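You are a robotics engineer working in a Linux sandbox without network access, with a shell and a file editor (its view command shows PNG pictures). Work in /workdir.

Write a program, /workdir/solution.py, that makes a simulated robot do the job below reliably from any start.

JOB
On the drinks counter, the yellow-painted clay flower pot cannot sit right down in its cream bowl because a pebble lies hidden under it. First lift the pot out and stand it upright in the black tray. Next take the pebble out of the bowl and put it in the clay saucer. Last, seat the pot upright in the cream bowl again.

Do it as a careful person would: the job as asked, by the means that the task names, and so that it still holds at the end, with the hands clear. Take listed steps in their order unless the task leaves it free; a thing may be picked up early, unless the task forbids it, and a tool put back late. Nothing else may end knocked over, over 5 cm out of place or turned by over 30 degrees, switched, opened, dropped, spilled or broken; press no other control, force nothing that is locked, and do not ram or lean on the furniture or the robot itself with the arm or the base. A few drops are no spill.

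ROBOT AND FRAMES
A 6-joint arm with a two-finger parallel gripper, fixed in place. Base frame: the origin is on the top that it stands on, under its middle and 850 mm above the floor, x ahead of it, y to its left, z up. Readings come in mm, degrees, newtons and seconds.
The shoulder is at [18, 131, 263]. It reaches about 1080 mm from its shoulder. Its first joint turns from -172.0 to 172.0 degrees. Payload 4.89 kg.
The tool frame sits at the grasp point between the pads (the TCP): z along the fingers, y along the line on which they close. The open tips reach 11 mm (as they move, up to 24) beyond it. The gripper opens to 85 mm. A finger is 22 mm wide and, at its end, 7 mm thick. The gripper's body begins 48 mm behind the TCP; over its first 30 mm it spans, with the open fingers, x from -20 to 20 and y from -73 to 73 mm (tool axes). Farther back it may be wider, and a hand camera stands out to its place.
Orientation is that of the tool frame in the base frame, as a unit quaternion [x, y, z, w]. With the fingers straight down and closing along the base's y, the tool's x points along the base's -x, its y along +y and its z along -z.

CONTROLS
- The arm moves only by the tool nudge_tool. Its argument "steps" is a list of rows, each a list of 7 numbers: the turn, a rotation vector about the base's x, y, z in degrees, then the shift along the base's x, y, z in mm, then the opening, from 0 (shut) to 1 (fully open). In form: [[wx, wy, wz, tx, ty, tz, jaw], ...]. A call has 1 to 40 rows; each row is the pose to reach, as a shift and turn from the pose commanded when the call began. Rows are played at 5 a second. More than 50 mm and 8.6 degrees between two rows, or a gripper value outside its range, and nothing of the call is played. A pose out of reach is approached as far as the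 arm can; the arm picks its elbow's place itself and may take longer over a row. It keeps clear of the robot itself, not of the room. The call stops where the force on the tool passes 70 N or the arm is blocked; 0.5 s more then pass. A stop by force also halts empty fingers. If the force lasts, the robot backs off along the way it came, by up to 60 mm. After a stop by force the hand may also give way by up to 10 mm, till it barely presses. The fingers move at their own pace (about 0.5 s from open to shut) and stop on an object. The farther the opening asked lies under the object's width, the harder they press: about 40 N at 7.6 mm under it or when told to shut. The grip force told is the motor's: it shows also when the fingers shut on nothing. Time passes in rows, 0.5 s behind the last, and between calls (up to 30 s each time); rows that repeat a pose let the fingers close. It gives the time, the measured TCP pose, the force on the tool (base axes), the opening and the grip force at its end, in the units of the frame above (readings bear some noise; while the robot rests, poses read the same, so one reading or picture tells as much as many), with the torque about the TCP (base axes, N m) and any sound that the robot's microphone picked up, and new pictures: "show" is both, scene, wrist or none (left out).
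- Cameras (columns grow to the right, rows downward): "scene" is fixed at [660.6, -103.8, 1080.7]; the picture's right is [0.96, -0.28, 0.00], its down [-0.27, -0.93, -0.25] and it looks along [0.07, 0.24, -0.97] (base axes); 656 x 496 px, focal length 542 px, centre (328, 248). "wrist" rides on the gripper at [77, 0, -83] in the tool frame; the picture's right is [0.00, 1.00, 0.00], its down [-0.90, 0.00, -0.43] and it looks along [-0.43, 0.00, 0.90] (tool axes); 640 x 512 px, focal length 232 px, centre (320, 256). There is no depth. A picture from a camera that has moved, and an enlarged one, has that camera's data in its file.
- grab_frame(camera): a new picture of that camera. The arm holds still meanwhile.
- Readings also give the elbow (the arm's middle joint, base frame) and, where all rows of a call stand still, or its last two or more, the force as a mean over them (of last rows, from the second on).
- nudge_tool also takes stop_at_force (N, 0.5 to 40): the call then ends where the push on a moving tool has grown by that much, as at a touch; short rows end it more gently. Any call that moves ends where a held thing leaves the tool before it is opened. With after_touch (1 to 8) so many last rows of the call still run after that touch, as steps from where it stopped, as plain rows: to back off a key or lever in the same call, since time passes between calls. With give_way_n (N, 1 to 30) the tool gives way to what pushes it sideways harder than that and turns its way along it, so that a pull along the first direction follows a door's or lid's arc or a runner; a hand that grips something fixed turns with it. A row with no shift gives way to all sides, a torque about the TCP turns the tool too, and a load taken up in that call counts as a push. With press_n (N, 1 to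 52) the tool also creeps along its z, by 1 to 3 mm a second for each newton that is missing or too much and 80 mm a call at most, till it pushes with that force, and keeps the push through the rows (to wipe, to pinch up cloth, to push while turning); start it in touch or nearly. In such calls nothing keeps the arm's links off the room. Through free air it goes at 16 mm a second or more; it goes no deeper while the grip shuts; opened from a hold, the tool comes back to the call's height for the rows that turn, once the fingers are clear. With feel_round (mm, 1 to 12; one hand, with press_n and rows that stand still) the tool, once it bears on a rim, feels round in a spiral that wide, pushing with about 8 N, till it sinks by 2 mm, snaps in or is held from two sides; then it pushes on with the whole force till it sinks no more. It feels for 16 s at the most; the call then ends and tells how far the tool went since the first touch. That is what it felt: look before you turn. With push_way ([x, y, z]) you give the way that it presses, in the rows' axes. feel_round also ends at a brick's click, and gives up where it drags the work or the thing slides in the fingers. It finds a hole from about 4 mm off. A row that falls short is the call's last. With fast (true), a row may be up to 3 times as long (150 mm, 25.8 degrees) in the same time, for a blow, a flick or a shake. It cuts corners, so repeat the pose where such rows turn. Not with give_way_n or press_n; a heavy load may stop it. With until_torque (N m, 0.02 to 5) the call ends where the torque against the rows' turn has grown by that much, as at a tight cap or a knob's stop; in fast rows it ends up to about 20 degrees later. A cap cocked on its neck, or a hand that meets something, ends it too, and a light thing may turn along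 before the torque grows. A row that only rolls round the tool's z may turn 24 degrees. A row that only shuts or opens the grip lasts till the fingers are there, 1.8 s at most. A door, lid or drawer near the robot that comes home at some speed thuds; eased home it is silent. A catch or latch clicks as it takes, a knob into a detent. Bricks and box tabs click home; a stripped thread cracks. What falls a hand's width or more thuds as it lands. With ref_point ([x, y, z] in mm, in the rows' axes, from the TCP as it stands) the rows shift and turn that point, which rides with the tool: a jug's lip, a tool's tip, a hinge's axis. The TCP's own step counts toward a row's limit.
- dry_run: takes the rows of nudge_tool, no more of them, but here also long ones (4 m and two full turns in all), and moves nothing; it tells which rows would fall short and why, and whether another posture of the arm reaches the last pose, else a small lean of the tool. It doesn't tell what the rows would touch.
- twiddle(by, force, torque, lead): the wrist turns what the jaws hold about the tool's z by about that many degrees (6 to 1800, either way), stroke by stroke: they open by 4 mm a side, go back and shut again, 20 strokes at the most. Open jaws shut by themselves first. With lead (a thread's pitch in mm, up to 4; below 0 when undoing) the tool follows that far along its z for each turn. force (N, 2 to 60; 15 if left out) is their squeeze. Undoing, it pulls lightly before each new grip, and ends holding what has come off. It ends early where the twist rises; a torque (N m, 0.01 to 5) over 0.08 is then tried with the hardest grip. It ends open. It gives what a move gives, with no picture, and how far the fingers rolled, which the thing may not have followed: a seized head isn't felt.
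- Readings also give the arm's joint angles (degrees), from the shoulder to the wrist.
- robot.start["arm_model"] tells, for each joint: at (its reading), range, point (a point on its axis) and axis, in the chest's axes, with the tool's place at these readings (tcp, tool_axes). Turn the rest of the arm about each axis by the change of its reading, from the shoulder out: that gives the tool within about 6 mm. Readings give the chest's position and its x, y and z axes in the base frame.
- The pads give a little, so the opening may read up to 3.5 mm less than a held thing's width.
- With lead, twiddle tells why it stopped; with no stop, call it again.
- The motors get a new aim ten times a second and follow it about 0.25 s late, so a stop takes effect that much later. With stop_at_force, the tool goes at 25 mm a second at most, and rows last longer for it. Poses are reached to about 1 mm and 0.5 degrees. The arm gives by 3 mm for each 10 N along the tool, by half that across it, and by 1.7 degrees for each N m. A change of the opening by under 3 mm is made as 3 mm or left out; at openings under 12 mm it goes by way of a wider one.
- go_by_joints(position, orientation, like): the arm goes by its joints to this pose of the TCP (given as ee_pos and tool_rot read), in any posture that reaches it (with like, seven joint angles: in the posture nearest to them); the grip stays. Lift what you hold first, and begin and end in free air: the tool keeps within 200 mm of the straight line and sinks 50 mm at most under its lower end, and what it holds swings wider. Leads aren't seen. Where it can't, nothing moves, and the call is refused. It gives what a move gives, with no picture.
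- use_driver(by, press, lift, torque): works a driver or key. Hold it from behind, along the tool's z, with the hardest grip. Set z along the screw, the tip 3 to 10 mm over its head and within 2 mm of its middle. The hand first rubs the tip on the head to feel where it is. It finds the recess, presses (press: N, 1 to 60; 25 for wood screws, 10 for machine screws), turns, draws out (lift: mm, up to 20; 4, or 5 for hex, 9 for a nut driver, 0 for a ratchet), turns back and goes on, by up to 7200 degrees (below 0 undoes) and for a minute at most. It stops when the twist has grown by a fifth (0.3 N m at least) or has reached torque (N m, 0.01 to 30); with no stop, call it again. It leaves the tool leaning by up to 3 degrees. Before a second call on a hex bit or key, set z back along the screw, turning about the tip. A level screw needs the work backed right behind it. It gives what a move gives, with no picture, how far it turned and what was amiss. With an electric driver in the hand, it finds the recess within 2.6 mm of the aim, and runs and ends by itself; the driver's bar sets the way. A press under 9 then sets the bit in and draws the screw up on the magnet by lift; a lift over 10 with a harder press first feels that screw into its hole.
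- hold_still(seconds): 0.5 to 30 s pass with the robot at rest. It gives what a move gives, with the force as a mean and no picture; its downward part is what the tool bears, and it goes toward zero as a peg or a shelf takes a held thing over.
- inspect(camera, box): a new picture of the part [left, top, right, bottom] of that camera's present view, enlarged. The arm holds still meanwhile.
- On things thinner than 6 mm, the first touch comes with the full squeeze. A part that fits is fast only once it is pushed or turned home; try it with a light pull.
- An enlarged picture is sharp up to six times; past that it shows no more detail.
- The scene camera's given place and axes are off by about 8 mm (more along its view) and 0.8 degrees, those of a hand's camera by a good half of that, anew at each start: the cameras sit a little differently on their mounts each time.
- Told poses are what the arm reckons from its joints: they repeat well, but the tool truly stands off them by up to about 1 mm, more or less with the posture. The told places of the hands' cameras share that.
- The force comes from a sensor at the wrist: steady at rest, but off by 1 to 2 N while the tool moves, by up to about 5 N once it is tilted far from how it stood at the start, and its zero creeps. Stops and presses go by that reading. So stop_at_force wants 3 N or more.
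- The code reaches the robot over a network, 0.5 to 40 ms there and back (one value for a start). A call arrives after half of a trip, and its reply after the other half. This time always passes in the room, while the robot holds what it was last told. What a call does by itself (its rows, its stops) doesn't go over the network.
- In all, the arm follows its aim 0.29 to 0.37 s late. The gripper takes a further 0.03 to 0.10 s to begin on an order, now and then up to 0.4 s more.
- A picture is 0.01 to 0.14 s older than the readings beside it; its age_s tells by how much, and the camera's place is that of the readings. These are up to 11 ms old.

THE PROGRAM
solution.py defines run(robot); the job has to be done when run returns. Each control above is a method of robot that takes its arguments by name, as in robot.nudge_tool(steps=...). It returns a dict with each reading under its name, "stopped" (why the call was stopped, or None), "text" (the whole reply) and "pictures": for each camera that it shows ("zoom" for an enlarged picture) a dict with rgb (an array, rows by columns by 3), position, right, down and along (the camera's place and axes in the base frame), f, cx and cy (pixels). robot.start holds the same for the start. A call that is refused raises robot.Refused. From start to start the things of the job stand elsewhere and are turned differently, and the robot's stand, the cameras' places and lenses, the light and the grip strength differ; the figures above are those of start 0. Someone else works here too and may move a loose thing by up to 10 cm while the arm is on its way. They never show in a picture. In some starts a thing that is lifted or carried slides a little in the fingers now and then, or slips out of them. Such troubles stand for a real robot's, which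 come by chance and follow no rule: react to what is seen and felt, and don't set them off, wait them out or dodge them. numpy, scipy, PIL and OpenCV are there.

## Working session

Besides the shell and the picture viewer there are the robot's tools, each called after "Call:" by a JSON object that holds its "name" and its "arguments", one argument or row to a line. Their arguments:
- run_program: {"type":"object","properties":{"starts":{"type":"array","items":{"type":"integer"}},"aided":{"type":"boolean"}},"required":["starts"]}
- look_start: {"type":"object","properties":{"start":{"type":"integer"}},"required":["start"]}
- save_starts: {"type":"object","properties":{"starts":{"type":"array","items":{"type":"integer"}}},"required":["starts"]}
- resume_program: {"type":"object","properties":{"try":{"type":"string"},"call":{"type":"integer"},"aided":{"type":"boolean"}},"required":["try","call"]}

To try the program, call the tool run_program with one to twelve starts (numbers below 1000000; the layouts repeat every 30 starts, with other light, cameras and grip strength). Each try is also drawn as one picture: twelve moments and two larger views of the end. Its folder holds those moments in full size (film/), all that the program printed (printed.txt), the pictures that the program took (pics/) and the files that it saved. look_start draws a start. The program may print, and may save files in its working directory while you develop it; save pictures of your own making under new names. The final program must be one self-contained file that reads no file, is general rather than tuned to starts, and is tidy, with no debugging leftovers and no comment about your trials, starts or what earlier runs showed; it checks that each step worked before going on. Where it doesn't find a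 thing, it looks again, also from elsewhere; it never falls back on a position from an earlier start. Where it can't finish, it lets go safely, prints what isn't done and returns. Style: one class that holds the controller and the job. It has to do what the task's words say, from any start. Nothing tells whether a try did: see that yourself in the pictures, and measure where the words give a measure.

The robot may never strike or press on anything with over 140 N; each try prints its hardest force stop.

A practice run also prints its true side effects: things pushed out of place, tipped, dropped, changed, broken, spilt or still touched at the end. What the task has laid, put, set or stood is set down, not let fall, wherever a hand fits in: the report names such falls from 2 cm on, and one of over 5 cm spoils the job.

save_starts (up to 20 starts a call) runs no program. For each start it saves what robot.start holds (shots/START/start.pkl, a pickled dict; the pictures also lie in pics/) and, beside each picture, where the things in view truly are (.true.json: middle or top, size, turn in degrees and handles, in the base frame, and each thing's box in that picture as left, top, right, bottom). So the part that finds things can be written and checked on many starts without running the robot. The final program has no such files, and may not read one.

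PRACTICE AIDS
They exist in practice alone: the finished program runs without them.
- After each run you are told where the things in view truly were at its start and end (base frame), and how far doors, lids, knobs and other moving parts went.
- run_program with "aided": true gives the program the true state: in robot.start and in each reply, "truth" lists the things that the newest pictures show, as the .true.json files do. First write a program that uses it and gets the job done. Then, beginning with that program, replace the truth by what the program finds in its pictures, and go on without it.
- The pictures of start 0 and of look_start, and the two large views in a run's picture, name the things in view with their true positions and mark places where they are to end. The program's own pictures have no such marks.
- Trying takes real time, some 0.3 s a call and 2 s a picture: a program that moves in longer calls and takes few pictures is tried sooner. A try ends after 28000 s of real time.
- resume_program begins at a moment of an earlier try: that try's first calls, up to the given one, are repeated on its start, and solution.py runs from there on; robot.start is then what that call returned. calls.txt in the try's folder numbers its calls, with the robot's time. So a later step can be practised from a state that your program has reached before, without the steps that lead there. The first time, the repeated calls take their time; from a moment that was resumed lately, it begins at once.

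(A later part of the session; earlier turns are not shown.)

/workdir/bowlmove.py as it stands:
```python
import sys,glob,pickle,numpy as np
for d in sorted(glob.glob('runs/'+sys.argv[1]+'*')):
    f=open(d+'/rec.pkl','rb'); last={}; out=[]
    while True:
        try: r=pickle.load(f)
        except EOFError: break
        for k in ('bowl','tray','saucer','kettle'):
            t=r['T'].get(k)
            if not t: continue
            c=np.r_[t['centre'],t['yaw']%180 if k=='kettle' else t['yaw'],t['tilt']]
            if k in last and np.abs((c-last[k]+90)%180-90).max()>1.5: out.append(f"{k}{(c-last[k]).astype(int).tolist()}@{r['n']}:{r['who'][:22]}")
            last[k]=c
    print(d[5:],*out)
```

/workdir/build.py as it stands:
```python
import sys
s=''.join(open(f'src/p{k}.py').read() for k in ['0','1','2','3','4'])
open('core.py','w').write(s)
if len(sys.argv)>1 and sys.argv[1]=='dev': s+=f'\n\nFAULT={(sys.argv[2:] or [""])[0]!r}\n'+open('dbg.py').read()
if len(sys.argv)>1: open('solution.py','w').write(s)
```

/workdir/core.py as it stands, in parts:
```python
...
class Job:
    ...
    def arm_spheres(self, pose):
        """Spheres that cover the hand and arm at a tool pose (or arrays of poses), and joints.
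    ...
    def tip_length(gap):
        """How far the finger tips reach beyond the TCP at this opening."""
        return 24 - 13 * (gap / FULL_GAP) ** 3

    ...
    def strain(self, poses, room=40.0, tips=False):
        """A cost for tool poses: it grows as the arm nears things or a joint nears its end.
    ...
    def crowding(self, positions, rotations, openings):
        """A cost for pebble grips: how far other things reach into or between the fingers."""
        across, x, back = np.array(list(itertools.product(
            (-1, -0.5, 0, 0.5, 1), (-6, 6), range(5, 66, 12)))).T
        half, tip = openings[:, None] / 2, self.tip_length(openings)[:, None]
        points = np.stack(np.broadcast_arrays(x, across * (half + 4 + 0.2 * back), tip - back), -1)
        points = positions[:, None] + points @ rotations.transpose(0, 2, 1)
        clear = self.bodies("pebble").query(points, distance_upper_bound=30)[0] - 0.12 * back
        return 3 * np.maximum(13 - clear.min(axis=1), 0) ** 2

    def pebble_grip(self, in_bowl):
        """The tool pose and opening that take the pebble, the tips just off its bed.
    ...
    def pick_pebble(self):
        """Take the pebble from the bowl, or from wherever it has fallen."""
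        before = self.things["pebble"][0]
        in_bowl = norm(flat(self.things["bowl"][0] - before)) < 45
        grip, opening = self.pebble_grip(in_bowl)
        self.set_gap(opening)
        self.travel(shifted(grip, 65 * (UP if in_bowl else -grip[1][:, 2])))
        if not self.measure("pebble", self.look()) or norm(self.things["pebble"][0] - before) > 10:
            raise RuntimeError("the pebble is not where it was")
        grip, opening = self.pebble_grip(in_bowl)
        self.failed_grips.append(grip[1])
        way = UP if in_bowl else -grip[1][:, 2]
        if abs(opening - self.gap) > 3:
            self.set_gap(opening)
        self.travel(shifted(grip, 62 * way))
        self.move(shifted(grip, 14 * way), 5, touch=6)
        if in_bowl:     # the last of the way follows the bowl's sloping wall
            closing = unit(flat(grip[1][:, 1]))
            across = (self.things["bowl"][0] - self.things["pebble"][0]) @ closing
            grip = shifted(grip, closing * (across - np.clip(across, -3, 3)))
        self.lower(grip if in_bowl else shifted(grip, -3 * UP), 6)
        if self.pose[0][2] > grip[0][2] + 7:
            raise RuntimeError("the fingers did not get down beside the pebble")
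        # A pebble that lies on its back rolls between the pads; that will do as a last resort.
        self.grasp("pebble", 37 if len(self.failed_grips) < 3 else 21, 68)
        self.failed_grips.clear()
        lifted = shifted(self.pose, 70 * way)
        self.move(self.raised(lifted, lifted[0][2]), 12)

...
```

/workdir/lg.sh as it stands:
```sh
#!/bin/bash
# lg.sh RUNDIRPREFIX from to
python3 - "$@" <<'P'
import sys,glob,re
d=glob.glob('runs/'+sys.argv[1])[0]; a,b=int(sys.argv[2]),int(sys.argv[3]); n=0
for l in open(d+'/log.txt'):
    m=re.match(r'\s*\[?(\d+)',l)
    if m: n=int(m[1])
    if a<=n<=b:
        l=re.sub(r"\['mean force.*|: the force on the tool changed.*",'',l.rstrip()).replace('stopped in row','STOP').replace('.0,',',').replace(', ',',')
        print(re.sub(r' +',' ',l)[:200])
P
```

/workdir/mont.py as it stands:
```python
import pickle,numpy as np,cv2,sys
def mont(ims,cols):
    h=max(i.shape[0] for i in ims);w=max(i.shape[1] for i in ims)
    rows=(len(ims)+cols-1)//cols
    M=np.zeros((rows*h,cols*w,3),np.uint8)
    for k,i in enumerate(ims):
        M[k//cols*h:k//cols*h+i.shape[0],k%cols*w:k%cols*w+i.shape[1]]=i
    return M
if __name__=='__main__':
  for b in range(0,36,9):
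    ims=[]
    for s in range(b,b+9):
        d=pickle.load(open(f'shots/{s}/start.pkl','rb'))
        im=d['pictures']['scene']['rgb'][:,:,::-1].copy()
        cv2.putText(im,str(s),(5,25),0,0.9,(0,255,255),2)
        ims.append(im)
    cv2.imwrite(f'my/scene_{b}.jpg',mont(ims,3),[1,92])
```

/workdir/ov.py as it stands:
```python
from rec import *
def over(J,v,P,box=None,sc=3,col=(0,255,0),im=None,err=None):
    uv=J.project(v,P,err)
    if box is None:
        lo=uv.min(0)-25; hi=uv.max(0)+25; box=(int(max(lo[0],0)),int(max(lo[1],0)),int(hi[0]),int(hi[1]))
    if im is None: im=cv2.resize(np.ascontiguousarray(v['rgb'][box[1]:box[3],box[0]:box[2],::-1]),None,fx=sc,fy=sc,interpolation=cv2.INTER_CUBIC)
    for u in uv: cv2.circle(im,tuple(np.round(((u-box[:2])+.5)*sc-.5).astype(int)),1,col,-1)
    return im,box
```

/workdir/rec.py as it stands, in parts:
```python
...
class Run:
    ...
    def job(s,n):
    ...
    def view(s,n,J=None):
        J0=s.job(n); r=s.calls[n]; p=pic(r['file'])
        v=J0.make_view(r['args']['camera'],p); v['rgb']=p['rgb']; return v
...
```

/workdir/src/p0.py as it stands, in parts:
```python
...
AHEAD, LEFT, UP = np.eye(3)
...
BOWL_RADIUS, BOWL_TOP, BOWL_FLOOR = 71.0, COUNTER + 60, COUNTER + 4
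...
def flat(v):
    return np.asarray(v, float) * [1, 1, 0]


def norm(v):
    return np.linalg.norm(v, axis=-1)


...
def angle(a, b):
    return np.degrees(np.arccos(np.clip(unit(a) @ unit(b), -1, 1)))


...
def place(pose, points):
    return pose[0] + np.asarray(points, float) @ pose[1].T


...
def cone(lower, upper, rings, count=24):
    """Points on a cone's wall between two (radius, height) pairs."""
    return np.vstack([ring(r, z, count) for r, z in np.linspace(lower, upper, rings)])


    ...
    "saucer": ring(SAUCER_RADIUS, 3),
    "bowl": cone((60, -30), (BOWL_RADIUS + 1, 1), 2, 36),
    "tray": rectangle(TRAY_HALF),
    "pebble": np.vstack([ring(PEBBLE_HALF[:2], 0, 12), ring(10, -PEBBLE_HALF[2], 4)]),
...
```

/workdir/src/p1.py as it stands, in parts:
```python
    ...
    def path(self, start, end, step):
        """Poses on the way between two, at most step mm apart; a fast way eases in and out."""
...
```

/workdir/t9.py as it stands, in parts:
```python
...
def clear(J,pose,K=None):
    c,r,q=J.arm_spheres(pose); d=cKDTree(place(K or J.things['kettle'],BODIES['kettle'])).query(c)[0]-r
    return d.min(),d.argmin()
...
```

Call:
{"name": "run_program", "arguments": {
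  "starts": [69,74,56,65,60,43],
  "aided": true
}}

```text
start 69: the program ran to its end; ended at 230 s after 136 calls; force stops 0; side effects: none; picture: runs/020_start69/film.png
truly, at the start (base frame, mm): painted flower pot middle [851.0, 95.0, 107.0], turned -89.0 degrees; soil block tray middle [507.0, 156.0, 43.0], turned -166.0 degrees; large clay saucer middle [1051.0, 48.0, 41.0], turned -99.0 degrees; snack bowl middle [870.0, 96.0, 61.0], turned -90.0 degrees; kettle lid middle [805.0, -161.0, 245.0], turned to -0.0 degrees (shut 0.0, open 82.0); patio heater dial middle [695.0, -395.0, 425.0], turned to -0.0 degrees (shut 0.0, open 140.0); kettle middle [777.0, -160.0, 144.0], turned -180.0 degrees; kettle switch middle [753.0, -63.0, 68.0], turned to 0.0 degrees (shut 0.0, open 14.0); festoon dimmer dial middle [805.0, -395.0, 425.0], turned to -0.0 degrees (shut 0.0, open 140.0); kettle base middle [808.0, -160.0, 42.0], turned 180.0 degrees
truly, at the end (base frame, mm): painted flower pot middle [868.0, 94.0, 88.0], turned -95.0 degrees; soil block tray middle [507.0, 156.0, 43.0], turned -166.0 degrees; painted pebble middle [1050.0, 47.0, 48.0], turned 150.0 degrees; large clay saucer middle [1051.0, 48.0, 41.0], turned -99.0 degrees; snack bowl middle [868.0, 95.0, 61.0], turned -92.0 degrees; popcorn maker switch middle [1114.0, -154.0, 163.0], turned to -0.0 degrees (shut 0.0, open 44.0); kettle lid middle [805.0, -161.0, 245.0], turned to -0.0 degrees (shut 0.0, open 82.0); kettle switch middle [753.0, -63.0, 68.0], turned to 0.0 degrees (shut 0.0, open 14.0); kettle middle [777.0, -160.0, 144.0], turned -180.0 degrees; kettle base middle [808.0, -160.0, 42.0], turned 180.0 degrees
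truly, parts that move: kettle lid turns from 0 (shut) to 82 (open) degrees: -0 at the start, -0 to -0 on the way, -0 at the end; patio heater dial turns from 0 (shut) to 140 (open) degrees: -0 at the start, -0 to -0 on the way, -0 at the end; kettle switch turns from 0 (shut) to 14 (open) degrees: 0 at the start, 0 to 0 on the way, 0 at the end; festoon dimmer dial turns from 0 (shut) to 140 (open) degrees: -0 at the start, -0 to -0 on the way, -0 at the end; popcorn maker switch turns from 0 (shut) to 44 (open) degrees: -0 at the start, -0 to -0 on the way, -0 at the end; spoons drawer slides from 0 (shut) to 330 (open) mm: 0 at the start, 0 to 0 on the way, 0 at the end
Setback: the pebble slipped out of the fingers
Setback: the pebble slipped out of the fingers
Setback: the fingers did not take the pebble squarely
Done: the pebble lies in the saucer and the pot sits upright in the bowl.

start 74: the program ran to its end; ended at 248 s after 133 calls; force stops 0; side effects: bench pebble tipped; picture: runs/020_start74/film.png
truly, at the start (base frame, mm): painted flower pot middle [621.0, -512.0, 107.0], turned -134.0 degrees; soil block tray middle [272.0, -348.0, 43.0], turned 175.0 degrees; large clay saucer middle [859.0, -677.0, 41.0], turned -110.0 degrees; snack bowl middle [635.0, -525.0, 61.0], turned -135.0 degrees; festoon dimmer dial middle [255.0, -813.0, 425.0], turned to -0.0 degrees (shut 0.0, open 140.0); kettle lid middle [420.0, -647.0, 245.0], turned to -0.0 degrees (shut 0.0, open 82.0); kettle middle [401.0, -627.0, 144.0], turned 135.0 degrees
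truly, at the end (base frame, mm): painted flower pot middle [634.0, -525.0, 88.0], turned -135.0 degrees; soil block tray middle [272.0, -348.0, 43.0], turned 175.0 degrees; painted pebble middle [864.0, -690.0, 47.0], turned -77.0 degrees; large clay saucer middle [859.0, -677.0, 41.0], turned -110.0 degrees; snack bowl middle [634.0, -524.0, 61.0], turned -135.0 degrees; popcorn maker switch middle [644.0, -861.0, 163.0], turned to -0.0 degrees (shut 0.0, open 44.0); kettle lid middle [420.0, -647.0, 245.0], turned to -0.0 degrees (shut 0.0, open 82.0)
truly, parts that move: festoon dimmer dial turns from 0 (shut) to 140 (open) degrees: -0 at the start, -0 to -0 on the way, -0 at the end; kettle lid turns from 0 (shut) to 82 (open) degrees: -0 at the start, -0 to -0 on the way, -0 at the end; kettle switch turns from 0 (shut) to 14 (open) degrees: 0 at the start, 0 to 0 on the way, 0 at the end; popcorn maker switch turns from 0 (shut) to 44 (open) degrees: -0 at the start, -0 to -0 on the way, -0 at the end
Setback: fake slip
Setback: the fingers did not take the pebble squarely
Setback: the fingers did not take the pebble squarely
Done: the pebble lies in the saucer and the pot sits upright in the bowl.

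start 56: the program ran to its end; ended at 180 s after 108 calls; force stops 0; side effects: bench pebble tipped; picture: runs/020_start56/film.png
truly, at the start (base frame, mm): painted flower pot middle [933.0, 79.0, 107.0], turned -89.0 degrees; soil block tray middle [624.0, 116.0, 43.0], turned -12.0 degrees; large clay saucer middle [1080.0, -92.0, 41.0], turned 161.0 degrees; snack bowl middle [952.0, 80.0, 61.0], turned -90.0 degrees; kettle switch middle [752.0, -114.0, 68.0], turned to 0.0 degrees (shut 0.0, open 14.0); kettle lid middle [804.0, -211.0, 245.0], turned to -0.0 degrees (shut 0.0, open 82.0)
truly, at the end (base frame, mm): painted flower pot middle [952.0, 80.0, 88.0], turned -94.0 degrees; soil block tray middle [624.0, 116.0, 43.0], turned -12.0 degrees; painted pebble middle [1085.0, -98.0, 47.0], turned -105.0 degrees; large clay saucer middle [1081.0, -93.0, 41.0], turned 161.0 degrees; snack bowl middle [952.0, 80.0, 61.0], turned -90.0 degrees; popcorn maker switch middle [1114.0, -204.0, 163.0], turned to -0.0 degrees (shut 0.0, open 44.0); kettle lid middle [804.0, -211.0, 245.0], turned to -0.0 degrees (shut 0.0, open 82.0); kettle middle [776.0, -210.0, 144.0], turned 180.0 degrees; kettle switch middle [752.0, -114.0, 68.0], turned to 0.0 degrees (shut 0.0, open 14.0); kettle base middle [808.0, -210.0, 42.0], turned 180.0 degrees; festoon dimmer dial middle [805.0, -445.0, 425.0], turned to -0.0 degrees (shut 0.0, open 140.0)
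truly, parts that move: kettle switch turns from 0 (shut) to 14 (open) degrees: 0 at the start, 0 to 0 on the way, 0 at the end; kettle lid turns from 0 (shut) to 82 (open) degrees: -0 at the start, -0 to -0 on the way, -0 at the end; popcorn maker switch turns from 0 (shut) to 44 (open) degrees: -0 at the start, -0 to -0 on the way, -0 at the end; drink mats drawer slides from 0 (shut) to 330 (open) mm: 0 at the start, 0 to 0 on the way, 0 at the end; spoons drawer slides from 0 (shut) to 330 (open) mm: 0 at the start, 0 to 0 on the way, 0 at the end; festoon dimmer dial turns from 0 (shut) to 140 (open) degrees: -0 at the start, -0 to -0 on the way, -0 at the end
Setback: fake slip
Done: the pebble lies in the saucer and the pot sits upright in the bowl.

start 65: the program ran to its end; ended at 186 s after 106 calls; force stops 0; side effects: none; picture: runs/020_start65/film.png
truly, at the start (base frame, mm): painted flower pot middle [634.0, 129.0, 107.0], turned -89.0 degrees; soil block tray middle [314.0, 122.0, 43.0], turned 70.0 degrees; large clay saucer middle [1015.0, -14.0, 41.0], turned 153.0 degrees; snack bowl middle [653.0, 130.0, 61.0], turned -90.0 degrees; kettle lid middle [755.0, -161.0, 245.0], turned to -0.0 degrees (shut 0.0, open 82.0); kettle middle [727.0, -160.0, 144.0], turned -180.0 degrees; kettle switch middle [703.0, -63.0, 68.0], turned to 0.0 degrees (shut 0.0, open 14.0); patio heater dial middle [645.0, -395.0, 425.0], turned to -0.0 degrees (shut 0.0, open 140.0); kettle base middle [758.0, -160.0, 42.0], turned 180.0 degrees; festoon dimmer dial middle [755.0, -395.0, 425.0], turned to -0.0 degrees (shut 0.0, open 140.0)
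truly, at the end (base frame, mm): painted flower pot middle [653.0, 131.0, 88.0], turned -94.0 degrees; soil block tray middle [314.0, 122.0, 43.0], turned 70.0 degrees; painted pebble middle [1020.0, -18.0, 48.0], turned -67.0 degrees; large clay saucer middle [1015.0, -14.0, 41.0], turned 153.0 degrees; snack bowl middle [653.0, 130.0, 61.0], turned -91.0 degrees; popcorn maker switch middle [1064.0, -154.0, 163.0], turned to -0.0 degrees (shut 0.0, open 44.0); kettle lid middle [755.0, -161.0, 245.0], turned to -0.0 degrees (shut 0.0, open 82.0); kettle middle [727.0, -160.0, 144.0], turned -180.0 degrees; kettle switch middle [703.0, -63.0, 68.0], turned to 0.0 degrees (shut 0.0, open 14.0); kettle base middle [758.0, -160.0, 42.0], turned 180.0 degrees; spoons drawer middle [1100.0, 86.0, -93.0], slid to 0.0 (shut 0.0, open 330.0)
truly, parts that move: kettle lid turns from 0 (shut) to 82 (open) degrees: -0 at the start, -0 to -0 on the way, -0 at the end; kettle switch turns from 0 (shut) to 14 (open) degrees: 0 at the start, 0 to 0 on the way, 0 at the end; patio heater dial turns from 0 (shut) to 140 (open) degrees: -0 at the start, -0 to -0 on the way, -0 at the end; festoon dimmer dial turns from 0 (shut) to 140 (open) degrees: -0 at the start, -0 to -0 on the way, -0 at the end; drink mats drawer slides from 0 (shut) to 330 (open) mm: 0 at the start, 0 to 0 on the way, 0 at the end; popcorn maker switch turns from 0 (shut) to 44 (open) degrees: -0 at the start, -0 to -0 on the way, -0 at the end; spoons drawer slides from 0 (shut) to 330 (open) mm: 0 at the start, 0 to 0 on the way, 0 at the end
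Setback: fake slip
Done: the pebble lies in the saucer and the pot sits upright in the bowl.

start 60: the program ran to its end; ended at 225 s after 134 calls; force stops 0; side effects: bench pebble was dropped, not set down; painted pebble was let fall 6 cm into its place; picture: runs/020_start60/film.png
truly, at the start (base frame, mm): painted flower pot middle [887.0, 79.0, 107.0], turned -89.0 degrees; soil block tray middle [693.0, 39.0, 43.0], turned 55.0 degrees; large clay saucer middle [1114.0, 81.0, 41.0], turned 10.0 degrees; snack bowl middle [906.0, 80.0, 61.0], turned -90.0 degrees
truly, at the end (base frame, mm): painted flower pot middle [692.0, 37.0, 87.0], turned -87.0 degrees; soil block tray middle [693.0, 39.0, 43.0], turned 55.0 degrees; painted pebble middle [994.0, 79.0, 42.0], turned -77.0 degrees; large clay saucer middle [1114.0, 81.0, 41.0], turned 10.0 degrees; snack bowl middle [914.0, 82.0, 61.0], turned -94.0 degrees; popcorn maker switch middle [1014.0, -204.0, 163.0], turned to -0.0 degrees (shut 0.0, open 44.0); kettle lid middle [704.0, -211.0, 245.0], turned to -0.0 degrees (shut 0.0, open 82.0); kettle middle [676.0, -210.0, 144.0], turned 180.0 degrees
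truly, parts that move: kettle lid turns from 0 (shut) to 82 (open) degrees: -0 at the start, -0 to -0 on the way, -0 at the end; popcorn maker switch turns from 0 (shut) to 44 (open) degrees: -0 at the start, -0 to -0 on the way, -0 at the end; kettle switch turns from 0 (shut) to 14 (open) degrees: 0 at the start, 0 to 0 on the way, 0 at the end; spoons drawer slides from 0 (shut) to 330 (open) mm: 0 at the start, 0 to 0 on the way, 0 at the end
Setback: fake slip
Setback: the fingers did not get down beside the pebble
Setback: the pebble is not where it was
Setback: the pebble is not where it was
Setback: the fingers did not get down beside the pebble
Setback: the pebble is not where it was
Setback: the pebble is not where it was
Setback: the pebble is not where it was
Setback: the pebble is not where it was
Setback: the pebble is not where it was
Not done: put the pebble in the saucer; seat the pot in the bowl; see that the pebble is still in the saucer

start 43: the program ran to its end; ended at 185 s after 105 calls; force stops 0; side effects: bench pebble tipped; picture: runs/020_start43/film.png
truly, at the start (base frame, mm): painted flower pot middle [739.0, 79.0, 107.0], turned -89.0 degrees; soil block tray middle [366.0, 43.0, 43.0], turned -176.0 degrees; large clay saucer middle [1008.0, -53.0, 41.0], turned -78.0 degrees; snack bowl middle [758.0, 80.0, 61.0], turned -90.0 degrees
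truly, at the end (base frame, mm): painted flower pot middle [757.0, 79.0, 88.0], turned -95.0 degrees; soil block tray middle [366.0, 43.0, 43.0], turned -176.0 degrees; painted pebble middle [1014.0, -55.0, 47.0], turned -71.0 degrees; large clay saucer middle [1008.0, -53.0, 41.0], turned -78.0 degrees; snack bowl middle [756.0, 79.0, 61.0], turned -92.0 degrees; popcorn maker switch middle [1064.0, -204.0, 163.0], turned to -0.0 degrees (shut 0.0, open 44.0); kettle lid middle [754.0, -211.0, 245.0], turned to -0.0 degrees (shut 0.0, open 82.0); kettle middle [726.0, -210.0, 144.0], turned 180.0 degrees; kettle switch middle [702.0, -114.0, 68.0], turned to 0.0 degrees (shut 0.0, open 14.0); kettle base middle [758.0, -210.0, 42.0], turned 180.0 degrees
truly, parts that move: kettle lid turns from 0 (shut) to 82 (open) degrees: -0 at the start, -0 to -0 on the way, -0 at the end; kettle switch turns from 0 (shut) to 14 (open) degrees: 0 at the start, 0 to 0 on the way, 0 at the end; drink mats drawer slides from 0 (shut) to 330 (open) mm: 0 at the start, 0 to 0 on the way, 0 at the end; popcorn maker switch turns from 0 (shut) to 44 (open) degrees: -0 at the start, -0 to -0 on the way, -0 at the end; spoons drawer slides from 0 (shut) to 330 (open) mm: 0 at the start, 0 to 0 on the way, 0 at the end
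Setback: fake slip
Done: the pebble lies in the saucer and the pot sits upright in the bowl.
```

```bash
cd /workdir; ./lg.sh 020_start60 57 84 | grep -v "bowl w\|saucer w\|set_gap" | cut -c1-160; python3 bowlmove.py 020 | cut -c1-400; cat > t24.py <<'E'
from ov import *
R=Run('020_start60'); ims=[]
for n in [n for n,c in R.calls.items() if c['name']=='grab_frame' and n>57][:6]:
    v=R.view(n); ims.append(cv2.resize(np.ascontiguousarray(v['rgb'][60:400,120:520,::-1]),(400,340))); print(n,R.calls[n]['who'],end='; ')
cv2.imwrite('my/s60.png',np.vstack([np.hstack(ims[:3]),np.hstack(ims[3:])]))
E
python3 t24.py
```

```text
57 pebble_in_saucer>examine 97.6 [944.2,133.9,215.8] F [0.7,0.2,0.0] gap 60.1 0.1 q [14,-90]
58 pebble_in_saucer>examine 99.7 [944.5,165.8,216.0] F [0.6,-0.2,0.3] gap 60.1 0.1 q [21,-109]
 [59] measure pebble w True [992.2 78.6 45.4] yaw 107 ERR [-1.8 -0.4 3.4] tilt 0 yaw -77.0 s1.00a0.94 s1.00a0.48 s1.00a0.65 s1.00a0.81
60 pebble_in_saucer>examine 101.8 [971.4,108.2,138.7] F [0.2,0.8,0.2] gap 60.1 0.1 q [26,-125]
 [61] measure pebble w True [990.1 78.1 45.5] yaw 112 ERR [-3.9 -0.9 3.5] tilt 0 yaw -77.0 s1.00a0.81 s1.00a0.52 s1.00a0.69 s1.00a0.77
63 pick_pebble 107.2 [984.7,50,116.7] F [-0.6,-0.8,0.0] gap 67.9 0.1 q [22,-76]
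 [64] measure pebble w True [991.9 73.7 45.4] yaw 91 ERR [-2.1 -5.3 3.4] tilt 0 yaw -77.0 ev1.64,0.51,0.45 s1.00a0.98
66 pick_pebble 111.8 [984.8,87.3,118.7] F [0.4,-0.3,0.6] gap 55.2 0.0 q [17,-92]
67 pick_pebble 114.6 [989,79.2,76.4] F [-0.2,0,1.6] gap 55.2 0.2 q [18,-92] ['STOP 10
68 pick_pebble>lower 115.8 [988,79.4,75.3] F [-0.4,0.3,1.4] gap 55.2 0.1 q [19,-92] ['STOP 3
69 pick_pebble>lower 117.3 [988.6,79.2,73.9] F [0.1,0.6,0.0] gap 55.2 1.0 q [18,-92] ['STOP 5
70 pick_pebble>lower 118.6 [988.8,79,73.2] F [-0.3,0.2,0.6] gap 55.2 0.8 q [18,-93] ['STOP 4
!! Setback: the fingers did not get down beside the pebble
72 back_off 122.4 [986.5,84.2,143.0] F [0.1,0.6,-0.4] gap 55.2 0.1 q [14,-93]
73 pebble_in_saucer>examine 124.7 [971.2,103.7,139.4] F [0.6,0.6,0.7] gap 55.2 0.0 q [27,-125]
 [74] measure pebble w True [991.5 77.1 45.3] yaw 102 ERR [-2.5 -1.9 3.3] tilt 0 yaw -77.0 ev1.64,0.57,0.38 s1.00a0.96
76 pick_pebble 129.5 [960.9,70.3,117.9] F [0.8,-0.5,0.2] gap 59.2 0.0 q [60,-81]
 [77] measure pebble w False [991.5 77.1 45.3] yaw 102 ERR [-2.5 -1.9 3.3] tilt 0 yaw -77.0 s0.27a0.00 s0.29a0.00 s0.46a0.00 s1.00a0.44
!! Setback: the pebble is not where it was
79 back_off 133.7 [949.6,67,185.0] F [0.6,-0.5,0.8] gap 59.2 0.1 q [61,-82]
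80 pebble_in_saucer>examine 136.6 [970.7,107.6,138.8] F [0.1,-0.2,0.7] gap 59.2 0.1 q [25,-124]
 [81] measure pebble w True [991.8 77. 45.3] yaw 102 ERR [-2.2 -2. 3.3] tilt 0 yaw -77.0 ev1.65,0.61,0.38 s1.00a0.96
83 pick_pebble 140.8 [956.5,109.8,109.0] F [1.2,0.9,1.3] gap 54.9 0.1 q [58,-108]
 [84] measure pebble w False [991.8 77. 45.3] yaw 102 ERR [-2.2 -2. 3.3] tilt 0 yaw -77.0 s0.23a0.00 s0.31a0.53 s0.31a0.53 s1.00a0.46
!! Setback: the pebble is not where it was
020_start43
020_start56
020_start60 bowl[4, 0, 0, 0, 0]@67:pick_pebble bowl[1, 1, 0, -2, 0]@94:pick_pebble
020_start65
020_start69
020_start74
59 pebble_in_saucer>examine; 61 pebble_in_saucer>examine; 64 pick_pebble; 74 pebble_in_saucer>examine; 77 pick_pebble; 81 pebble_in_saucer>examine; 
```

View /workdir/my/s60.png

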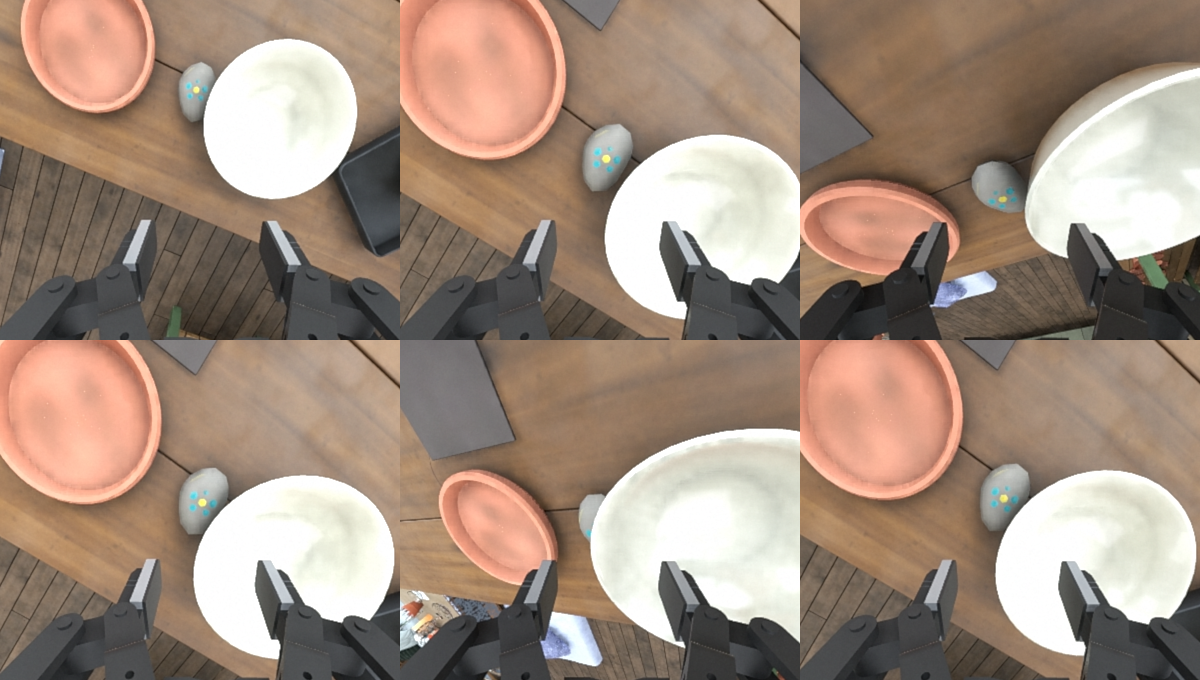

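```bash
cd /workdir; cat > t25.py <<'E'
from rec import *
for r in ('013','015','019','020'):
  for d in sorted(glob.glob(f'runs/{r}*')):
    R=Run(os.path.basename(d))
    for n,c in R.calls.items():
        if c['who']=='pick_pebble>set_gap':
            J=R.job(n); p=J.things['pebble'][0]
            db,ds=(norm(flat(p-J.things[k][0])) for k in('bowl','saucer'))
            if db<45: continue
            (pos,Rm),op=J.pebble_grip(False)
            tips=place((pos,Rm),[(0,s*(op/2+4),J.tip_length(op)) for s in(-1,1)])
            print(d[5:],'bowl %.0f sauc %.0f'%(db,ds),'open %.0f lean %.0f tilt %.0f'%(op,angle(Rm[:,2],-UP),90-angle(Rm[:,1],UP)),'crowd %.0f strain %.0f'%(J.crowding(pos[None],Rm[None],np.array([op]))[0],J.strain((pos[None],Rm[None]),room=30)[0]),'tips r',np.round(norm(flat(tips-J.things['bowl'][0]))),'q%.0f'%J.arm_spheres((pos,Rm))[2][2]); break
E
python3 t25.py > my/a.txt
python3 - <<'E'
def sub(k,*pairs):
    s=open(f'src/p{k}.py').read()
    for a,b in pairs:
        assert s.count(a)==1,(k,a,s.count(a))
        s=s.replace(a,b)
    open(f'src/p{k}.py','w').write(s)
sub(0,('''    "bowl": cone((60, -30), (BOWL_RADIUS + 1, 1), 2, 36),
''','''    "bowl": np.vstack([cone((60, -30), (BOWL_RADIUS + 1, 1), 4, 36),
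                       cone((38, -57), (54, -39), 3)]),
'''))
sub(4,('''how far other things reach into or between the fingers."""''','''how near other things come to the fingers."""'''),
('''            (-1, -0.5, 0, 0.5, 1), (-6, 6), range(5, 66, 12)))).T''','''            (-1, -0.8, 0.8, 1), (-6, 6), range(5, 66, 8)))).T'''),
('''        return 3 * np.maximum(13 - clear.min(axis=1), 0) ** 2''','''        return 0.4 * np.maximum(13 - clear.min(axis=1), 0) ** 3'''),
('''            raise RuntimeError("the pebble is not where it was")
''','''            self.failed_grips.append(grip[1])
            raise RuntimeError("the pebble is not where it was")
'''))
E
python3 build.py; python3 t25.py > my/b.txt; paste -d'\n' my/a.txt my/b.txt | awk 'NR%2==1{a=$0; print} NR%2==0{sub(/^.*open/,"      ->  open"); print}'
```

```text
013_start58 bowl 111 sauc 210 open 55 lean 14 tilt 10 crowd 0 strain 3 tips r [135.  90.] q52
      ->  open 55 lean 14 tilt 10 crowd 0 strain 3 tips r [135.  90.] q52
013_start59 bowl 86 sauc 266 open 55 lean 30 tilt -4 crowd 5 strain 5 tips r [ 71. 107.] q81
      ->  open 55 lean 30 tilt -4 crowd 3 strain 5 tips r [ 71. 107.] q81
013_start65 bowl 180 sauc 211 open 55 lean 10 tilt 0 crowd 0 strain 1 tips r [184. 182.] q84
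      ->  open 55 lean 10 tilt 0 crowd 0 strain 1 tips r [184. 182.] q84
013_start69 bowl 118 sauc 99 open 75 lean 15 tilt -15 crowd 43 strain 18 tips r [143. 104.] q21
      ->  open 75 lean 15 tilt -15 crowd 22 strain 18 tips r [143. 104.] q21
015_start60 bowl 147 sauc 126 open 54 lean 16 tilt -15 crowd 0 strain 3 tips r [172. 124.] q18
      ->  open 54 lean 16 tilt -15 crowd 0 strain 3 tips r [172. 124.] q18
015_start62 bowl 164 sauc 90 open 75 lean 15 tilt 0 crowd 0 strain 0 tips r [180. 160.] q20
      ->  open 75 lean 15 tilt 0 crowd 0 strain 0 tips r [180. 160.] q20
015_start67 bowl 106 sauc 268 open 55 lean 33 tilt 13 crowd 0 strain 3 tips r [134.  79.] q30
      ->  open 55 lean 36 tilt 8 crowd 0 strain 5 tips r [135.  78.] q34
015_start69 bowl 150 sauc 95 open 57 lean 21 tilt -14 crowd 18 strain 126 tips r [182. 119.] q17
      ->  open 69 lean 29 tilt 14 crowd 46 strain 16 tips r [163. 147.] q25
015_start74 bowl 180 sauc 185 open 56 lean 28 tilt 19 crowd 0 strain 4 tips r [187. 179.] q25
      ->  open 56 lean 28 tilt 19 crowd 0 strain 4 tips r [187. 179.] q25
019_start42 bowl 109 sauc 111 open 75 lean 5 tilt 0 crowd 0 strain 5 tips r [121. 113.] q21
      ->  open 75 lean 5 tilt 0 crowd 0 strain 5 tips r [121. 113.] q21
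019_start50 bowl 124 sauc 205 open 55 lean 5 tilt 0 crowd 0 strain 1 tips r [134. 123.] q73
      ->  open 55 lean 5 tilt 0 crowd 0 strain 1 tips r [134. 123.] q73
019_start56 bowl 127 sauc 92 open 75 lean 21 tilt 5 crowd 0 strain 13 tips r [129. 139.] q14
      ->  open 75 lean 21 tilt 5 crowd 0 strain 13 tips r [129. 139.] q14
019_start59 bowl 112 sauc 204 open 55 lean 5 tilt 5 crowd 0 strain 3 tips r [125. 107.] q36
      ->  open 55 lean 5 tilt 5 crowd 0 strain 3 tips r [125. 107.] q36
019_start69 bowl 110 sauc 83 open 74 lean 14 tilt 10 crowd 6 strain 15 tips r [129. 104.] q25
      ->  open 75 lean 7 tilt 5 crowd 0 strain 7 tips r [129. 105.] q21
019_start74 bowl 174 sauc 137 open 54 lean 16 tilt -15 crowd 0 strain 7 tips r [200. 151.] q12
      ->  open 54 lean 16 tilt -15 crowd 0 strain 7 tips r [200. 151.] q12
020_start43 bowl 190 sauc 103 open 56 lean 16 tilt -5 crowd 0 strain 0 tips r [219. 163.] q28
      ->  open 56 lean 16 tilt -5 crowd 0 strain 0 tips r [219. 163.] q28
020_start56 bowl 134 sauc 81 open 76 lean 30 tilt 4 crowd 17 strain 29 tips r [140. 142.] q19
      ->  open 76 lean 27 tilt 9 crowd 0 strain 19 tips r [132. 148.] q13
020_start60 bowl 85 sauc 120 open 67 lean 21 tilt 5 crowd 245 strain 31 tips r [120.  53.] q22
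      ->  open 71 lean 15 tilt 15 crowd 19 strain 50 tips r [88. 97.] q13
020_start65 bowl 123 sauc 274 open 55 lean 14 tilt 10 crowd 0 strain 7 tips r [153.  92.] q70
      ->  open 55 lean 11 tilt 10 crowd 0 strain 7 tips r [153.  92.] q71
020_start69 bowl 165 sauc 89 open 73 lean 28 tilt -19 crowd 46 strain 122 tips r [203. 128.] q18
      ->  open 55 lean 36 tilt 17 crowd 13 strain 27 tips r [174. 163.] q20
020_start74 bowl 169 sauc 131 open 54 lean 15 tilt -15 crowd 0 strain 0 tips r [191. 151.] q22
      ->  open 54 lean 15 tilt -15 crowd 0 strain 0 tips r [191. 151.] q22
```

```bash
cd /workdir
python3 build.py dev B
```

```text
(no output)
```

Call:
{"name": "run_program", "arguments": {
  "starts": [60,41,49,51],
  "aided": true
}}

```text
start 60: the program ran to its end; ended at 250 s after 137 calls; force stops 0; side effects: none; picture: runs/021_start60/film.png
truly, at the start (base frame, mm): painted flower pot middle [887.0, 79.0, 107.0], turned -89.0 degrees; soil block tray middle [693.0, 39.0, 43.0], turned 55.0 degrees; large clay saucer middle [1114.0, 81.0, 41.0], turned 10.0 degrees; snack bowl middle [906.0, 80.0, 61.0], turned -90.0 degrees
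truly, at the end (base frame, mm): painted flower pot middle [903.0, 78.0, 88.0], turned -95.0 degrees; soil block tray middle [693.0, 39.0, 43.0], turned 55.0 degrees; painted pebble middle [1110.0, 83.0, 48.0], turned -44.0 degrees; large clay saucer middle [1114.0, 81.0, 41.0], turned 10.0 degrees; snack bowl middle [903.0, 79.0, 61.0], turned -92.0 degrees; popcorn maker switch middle [1014.0, -204.0, 163.0], turned to -0.0 degrees (shut 0.0, open 44.0)
truly, parts that move: kettle lid turns from 0 (shut) to 82 (open) degrees: -0 at the start, -0 to -0 on the way, -0 at the end; popcorn maker switch turns from 0 (shut) to 44 (open) degrees: -0 at the start, -0 to -0 on the way, -0 at the end; kettle switch turns from 0 (shut) to 14 (open) degrees: 0 at the start, 0 to 0 on the way, 0 at the end; spoons drawer slides from 0 (shut) to 330 (open) mm: 0 at the start, 0 to 0 on the way, 0 at the end
Setback: fake slip
Setback: the fingers did not take the pebble squarely
Setback: the fingers did not take the pebble squarely
Done: the pebble lies in the saucer and the pot sits upright in the bowl.

start 41: the program ran to its end; ended at 257 s after 135 calls; force stops 0; side effects: none; picture: runs/021_start41/film.png
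truly, at the start (base frame, mm): painted flower pot middle [870.0, 79.0, 107.0], turned -89.0 degrees; soil block tray middle [559.0, 89.0, 43.0], turned -43.0 degrees; large clay saucer middle [1112.0, 80.0, 41.0], turned -27.0 degrees; snack bowl middle [889.0, 80.0, 61.0], turned -90.0 degrees; kettle lid middle [704.0, -211.0, 245.0], turned to -0.0 degrees (shut 0.0, open 82.0); kettle middle [676.0, -210.0, 144.0], turned 180.0 degrees; kettle switch middle [652.0, -114.0, 68.0], turned to 0.0 degrees (shut 0.0, open 14.0); kettle base middle [708.0, -210.0, 42.0], turned 180.0 degrees
truly, at the end (base frame, mm): painted flower pot middle [886.0, 80.0, 88.0], turned -95.0 degrees; soil block tray middle [559.0, 89.0, 43.0], turned -43.0 degrees; painted pebble middle [1116.0, 74.0, 48.0], turned -24.0 degrees; large clay saucer middle [1113.0, 80.0, 41.0], turned -26.0 degrees; snack bowl middle [886.0, 80.0, 61.0], turned -92.0 degrees; popcorn maker switch middle [1014.0, -204.0, 163.0], turned to -0.0 degrees (shut 0.0, open 44.0); spoons drawer middle [1050.0, 36.0, -93.0], slid to 0.0 (shut 0.0, open 330.0)
truly, parts that move: kettle lid turns from 0 (shut) to 82 (open) degrees: -0 at the start, -0 to -0 on the way, -0 at the end; kettle switch turns from 0 (shut) to 14 (open) degrees: 0 at the start, 0 to 0 on the way, 0 at the end; popcorn maker switch turns from 0 (shut) to 44 (open) degrees: -0 at the start, -0 to -0 on the way, -0 at the end; spoons drawer slides from 0 (shut) to 330 (open) mm: 0 at the start, 0 to 0 on the way, 0 at the end; drink mats drawer slides from 0 (shut) to 330 (open) mm: 0 at the start, 0 to 0 on the way, 0 at the end; soda maker guard door turns from 0 (shut) to 105 (open) degrees: 0 at the start, 0 to 0 on the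 way, 0 at the end
Setback: fake slip
Setback: the fingers did not take the pebble squarely
Setback: the fingers did not take the pebble squarely
Done: the pebble lies in the saucer and the pot sits upright in the bowl.

start 49: the program ran to its end; ended at 140 s after 79 calls; force stops 0; side effects: bench pebble tipped; muddy saucer was pushed out of place; bench pebble was dropped, not set down; painted pebble was let fall 5 cm into its place; picture: runs/021_start49/film.png
truly, at the start (base frame, mm): painted flower pot middle [717.0, -464.0, 107.0], turned -134.0 degrees; soil block tray middle [541.0, -250.0, 43.0], turned 174.0 degrees; large clay saucer middle [897.0, -625.0, 41.0], turned 141.0 degrees; snack bowl middle [731.0, -477.0, 61.0], turned -135.0 degrees; kettle lid middle [420.0, -576.0, 245.0], turned to -0.0 degrees (shut 0.0, open 82.0); kettle switch middle [452.0, -471.0, 68.0], turned to 0.0 degrees (shut 0.0, open 14.0); kettle middle [401.0, -556.0, 144.0], turned 135.0 degrees; kettle base middle [423.0, -578.0, 42.0], turned 135.0 degrees
truly, at the end (base frame, mm): painted flower pot middle [541.0, -245.0, 87.0], turned -145.0 degrees; soil block tray middle [541.0, -250.0, 43.0], turned 174.0 degrees; painted pebble middle [839.0, -572.0, 41.0], turned 163.0 degrees; large clay saucer middle [940.0, -712.0, 41.0], turned 119.0 degrees; snack bowl middle [730.0, -476.0, 61.0], turned -136.0 degrees; popcorn maker switch middle [644.0, -790.0, 163.0], turned to -0.0 degrees (shut 0.0, open 44.0); kettle lid middle [420.0, -576.0, 245.0], turned to -0.0 degrees (shut 0.0, open 82.0); spoons drawer middle [839.0, -646.0, -93.0], slid to 0.0 (shut 0.0, open 330.0); kettle switch middle [452.0, -471.0, 68.0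], turned to 0.0 degrees (shut 0.0, open 14.0)
truly, parts that move: kettle lid turns from 0 (shut) to 82 (open) degrees: -0 at the start, -0 to -0 on the way, -0 at the end; kettle switch turns from 0 (shut) to 14 (open) degrees: 0 at the start, 0 to 0 on the way, 0 at the end; popcorn maker switch turns from 0 (shut) to 44 (open) degrees: -0 at the start, -0 to -0 on the way, -0 at the end; spoons drawer slides from 0 (shut) to 330 (open) mm: 0 at the start, 0 to 0 on the way, 0 at the end; drink mats drawer slides from 0 (shut) to 330 (open) mm: 0 at the start, 0 to 0 on the way, 0 at the end
Setback: fake slip
Setback: stopped in row 6: the held thing left the tool; the commanded pose is now the measured one
Setback: the arm has no room there
Setback: the arm has no room there
Setback: the arm has no room there
Setback: the arm has no room there
Setback: the arm has no room there
Setback: the arm has no room there
Setback: the arm has no room there
Setback: the arm has no room there
Not done: put the pebble in the saucer; seat the pot in the bowl; see that the pebble is still in the saucer

start 51: the program ran to its end; ended at 250 s after 132 calls; force stops 0; side effects: bench pebble tipped; picture: runs/021_start51/film.png
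truly, at the start (base frame, mm): painted flower pot middle [801.0, 25.0, 107.0], turned -89.0 degrees; soil block tray middle [418.0, -88.0, 43.0], turned -54.0 degrees; large clay saucer middle [994.0, 153.0, 41.0], turned 59.0 degrees; snack bowl middle [820.0, 26.0, 61.0], turned -90.0 degrees
truly, at the end (base frame, mm): painted flower pot middle [820.0, 25.0, 88.0], turned -87.0 degrees; soil block tray middle [418.0, -88.0, 43.0], turned -54.0 degrees; painted pebble middle [987.0, 151.0, 47.0], turned -74.0 degrees; large clay saucer middle [994.0, 153.0, 41.0], turned 59.0 degrees; snack bowl middle [820.0, 26.0, 61.0], turned -90.0 degrees; kettle lid middle [755.0, -211.0, 245.0], turned to -0.0 degrees (shut 0.0, open 82.0); popcorn maker switch middle [1064.0, -204.0, 163.0], turned to -0.0 degrees (shut 0.0, open 44.0); kettle switch middle [703.0, -113.0, 68.0], turned to 0.0 degrees (shut 0.0, open 14.0)
truly, parts that move: kettle lid turns from 0 (shut) to 82 (open) degrees: -0 at the start, -0 to -0 on the way, -0 at the end; kettle switch turns from 0 (shut) to 14 (open) degrees: 0 at the start, 0 to 0 on the way, 0 at the end; popcorn maker switch turns from 0 (shut) to 44 (open) degrees: -0 at the start, -0 to -0 on the way, -0 at the end; spoons drawer slides from 0 (shut) to 330 (open) mm: 0 at the start, 0 to 0 on the way, 0 at the end; drink mats drawer slides from 0 (shut) to 330 (open) mm: 0 at the start, 0 to 0 on the way, 0 at the end; patio heater dial turns from 0 (shut) to 140 (open) degrees: -0 at the start, -0 to -0 on the way, -0 at the end; festoon dimmer dial turns from 0 (shut) to 140 (open) degrees: -0 at the start, -0 to -0 on the way, -0 at the end
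Setback: fake slip
Setback: the fingers did not take the pebble squarely
Setback: the fingers did not take the pebble squarely
Done: the pebble lies in the saucer and the pot sits upright in the bowl.
```

```bash
cd /workdir; ./lg.sh 021_start49 55 80 | grep -v "bowl w\|no room" | cut -c1-150; python3 bowlmove.py 021_start49 | cut -c1-300; for s in 60 41 51; do grep -B1 "grasp>set_gap" runs/021_start$s/log.txt | grep "pebble" | sed -n 3,9p | cut -c1-105; grep "measure pebble" runs/021_start$s/log.txt | sed -n 4p | grep -o "tilt.*yaw [-0-9.]*"; done
```

```text
55 back_off>set_gap 97.5 [823,-488.6,134.9] F [0.3,-0.3,-1.2] gap 60.3 0.1 q [15,-83] 
56 back_off 99.5 [822.1,-485.7,194.8] F [0.4,-0.5,-0.8] gap 60.3 0.0 q [1,-83] ['out of reach,approached as far as the arm can: row 7 (row 7: joint 3 
57 pebble_in_saucer>examine 100.5 [813.1,-478.4,217.4] F [1.1,-0.5,-1.2] gap 60.3 0.0 q [14,-83]
58 pebble_in_saucer>examine 102.7 [833,-454.2,216.4] F [0.9,-0.3,-0.2] gap 60.3 0.1 q [25,-109]
 [59] measure pebble w True [ 851.5 -552.1 45.4] yaw 19 ERR [-2.5 -1.1 4.4] tilt 163 yaw -167.0 ev0.80,0.36,0.33 s1.00a0.98
60 pebble_in_saucer>examine 105.1 [845.5,-516,138.4] F [0.4,0.2,-0.7] gap 60.3 0.1 q [16,-140]
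 [61] measure pebble w True [ 851.9 -551.7 45.3] yaw 12 ERR [-2.1 -0.7 4.3] tilt 163 yaw -167.0 ev0.91,0.37,0.36 s1.00a0.96
 [61] measure saucer w True [ 895.5 -625.2 50. ] ERR [-1.5 -0.2] tilt 0 yaw 141.0 ev0.84,0.12,0.12 s0.67a1.00
62 pick_pebble>set_gap 107.1 [845.6,-515.9,138.5] F [0,0.2,-0.8] gap 75.1 0.0 q [16,-140] 
63 pick_pebble 109.3 [838.7,-543.5,117.3] F [-0.1,0.1,-0.5] gap 75.1 0.1 q [25,-163]
 [64] measure pebble w True [ 851.4 -551.2 45.2] yaw 12 ERR [-2.6 -0.2 4.2] tilt 163 yaw -167.0 ev0.95,0.38,0.36 s1.00a0.96
65 pick_pebble 110.6 [839.3,-544,113.6] F [-0.2,0.1,0.3] gap 75.1 0.1 q [24,-164]
66 pick_pebble 113.2 [846.9,-548.2,66.7] F [0.2,-0.5,-1.0] gap 75.1 0.1 q [21,-164]
67 pick_pebble>lower 116.3 [850,-549.7,49.6] F [1,0.3,-0.5] gap 75.1 0.0 q [17,-164]
68 pick_pebble>grasp>set_gap 117.9 [850.4,-551.3,55.0] F [-1.4,-0.4,6.6] gap 53.9 28.3 q [17,-164] 
69 pick_pebble 119.5 [843.2,-545.5,91.4] F [0.4,0,-0.3] gap 20.0 20.1 q [24,-164] ['STOP 6: the held thing left the tool; the commanded pose is now th
!! Setback: STOP 6: the held thing left the tool; the commanded pose is now the measured one
70 put_pebble 120.5 [842.8,-545.7,109.6] F [0,-0.3,-1.5] gap 19.1 27.5 q [23,-164]
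71 put_pebble 122.8 [890.2,-617.8,95.6] F [0.8,3.9,0.0] gap 19.1 28.2 q [18,-166]
 [72] measure saucer w True [ 937.7 -712. 49.8] ERR [-2.3 0. ] tilt 0 yaw 119.0 ev1.08,0.16,0.15 s1.00a0.96
73 put_back 126.1 [850.5,-551.9,124.0] F [0.2,-0.5,-1.1] gap 19.1 27.9 q [12,-163]
74 put_back>lower 130.8 [849.9,-551.9,94.0] F [0.2,-0.1,-1.2] gap 19.1 27.9 q [16,-164]
75 put_back>lower 132.1 [851.1,-551.4,93.4] F [-0.3,0.3,-0.5] gap 19.1 27.9 q [15,-163] ['STOP 4
76 put_back>lower 133.4 [851.2,-551.5,93.4] F [0.2,0,-0.1] gap 19.1 27.7 q [15,-163] ['STOP 4
77 put_back>release>set_gap 135.0 [851.2,-551.5,93.4] F [0.2,0.1,-0.8] gap 55.1 0.1 q [15,-163] 
78 put_back>release 137.3 [847.9,-549.4,153.2] F [0.1,-0.2,-0.5] gap 55.1 0.0 q [12,-163]
79 139.6 [816.1,-519.6,319.7] F [1.2,-0.3,-0.3] gap 55.1 0.1 q [15,-163]
!! Not done: put the pebble in the saucer; seat the pot in the bowl; see that the pebble is still in the saucer
021_start49 saucer[43, -86, 0, -21, 0]@71:put_pebble
67 pick_pebble>lower 116.0 [1003.4, -36.9, 55.7] F [0.4, 0.5, 1.6] gap 56.1 0.1 q [22, -87] 
68 pick_pebble>grasp>set_gap 117.9 [1004.5, -37.7, 60.2] F [-0.6, 0.8, 7.4] gap 36.0 35.6 q [22, -87] ['m
69 pick_pebble>grasp>set_gap 120.4 [1004.4, -37.7, 60.6] F [0.3, 1.1, 0.6] gap 56.7 0.1 q [22, -87] ['mea
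81 pick_pebble>lower 145.1 [1004.5, -33.7, 55.8] F [0.6, 1.0, 1.2] gap 53.6 0.0 q [19, 95] 
82 pick_pebble>grasp>set_gap 146.8 [1005.2, -33.5, 60.7] F [-1.8, 0.1, 8.1] gap 35.6 36.0 q [20, 95] ['me
83 pick_pebble>grasp>set_gap 149.4 [1005.3, -33.5, 61.4] F [0.1, 0.1, 1.0] gap 53.9 0.0 q [20, 95] ['mean
94 pick_pebble>lower 172.9 [1003.9, -35.9, 53.9] F [-0.1, 1.1, 1.4] gap 60.1 0.0 q [18, -104] 
tilt 0 yaw -114.0
67 pick_pebble>lower 120.5 [1027.0, -13.6, 57.2] F [-0.1, -0.5, 2.1] gap 53.8 0.1 q [20, -72] 
68 pick_pebble>grasp>set_gap 122.2 [1027.0, -13.4, 58.6] F [-0.5, -0.6, 4.8] gap 36.3 38.8 q [21, -72] ['
69 pick_pebble>grasp>set_gap 124.4 [1027.0, -13.6, 58.5] F [0.0, -0.8, 0.6] gap 53.8 0.1 q [20, -72] ['me
80 pick_pebble>lower 149.8 [1027.0, -10.1, 57.0] F [0.4, -0.6, 3.4] gap 53.8 0.0 q [21, 107] 
81 pick_pebble>grasp>set_gap 151.5 [1027.1, -10.2, 58.2] F [-1.2, -0.6, 4.5] gap 36.3 38.7 q [21, 107] ['
82 pick_pebble>grasp>set_gap 153.3 [1027.0, -10.2, 57.3] F [0.5, -1.1, 3.2] gap 53.8 0.2 q [21, 107] ['me
93 pick_pebble>lower 178.2 [1025.1, -9.1, 58.6] F [0.3, -0.3, 1.7] gap 56.9 0.2 q [16, -84] ['stopped in 
tilt 0 yaw -113.0
65 pick_pebble>lower 115.5 [987.3, 12.2, 53.0] F [-0.2, -0.7, 0.4] gap 55.4 0.1 q [18, -42] ['stopped in 
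66 pick_pebble>grasp>set_gap 117.2 [987.8, 12.5, 55.8] F [-1.7, 0.4, 4.1] gap 32.4 39.9 q [19, -42] ['mea
67 pick_pebble>grasp>set_gap 119.3 [987.8, 12.5, 55.9] F [-0.7, -0.7, -0.1] gap 56.2 0.0 q [18, -42] ['me
79 pick_pebble>lower 146.1 [985.9, 14.3, 53.5] F [-0.7, -1.8, 0.4] gap 56.2 0.1 q [30, 152] 
80 pick_pebble>grasp>set_gap 148.0 [986.2, 14.7, 56.1] F [-1.8, 0.7, 5.0] gap 32.8 40.4 q [29, 152] ['mea
81 pick_pebble>grasp>set_gap 150.1 [986.2, 14.7, 56.2] F [-1.1, -0.5, 0.4] gap 56.5 0.0 q [29, 152] ['mea
93 pick_pebble>lower 177.1 [985.8, 20.5, 53.4] F [-0.8, 0.0, 1.1] gap 56.5 0.1 q [29, -29] 
tilt 154 yaw -147.0
```

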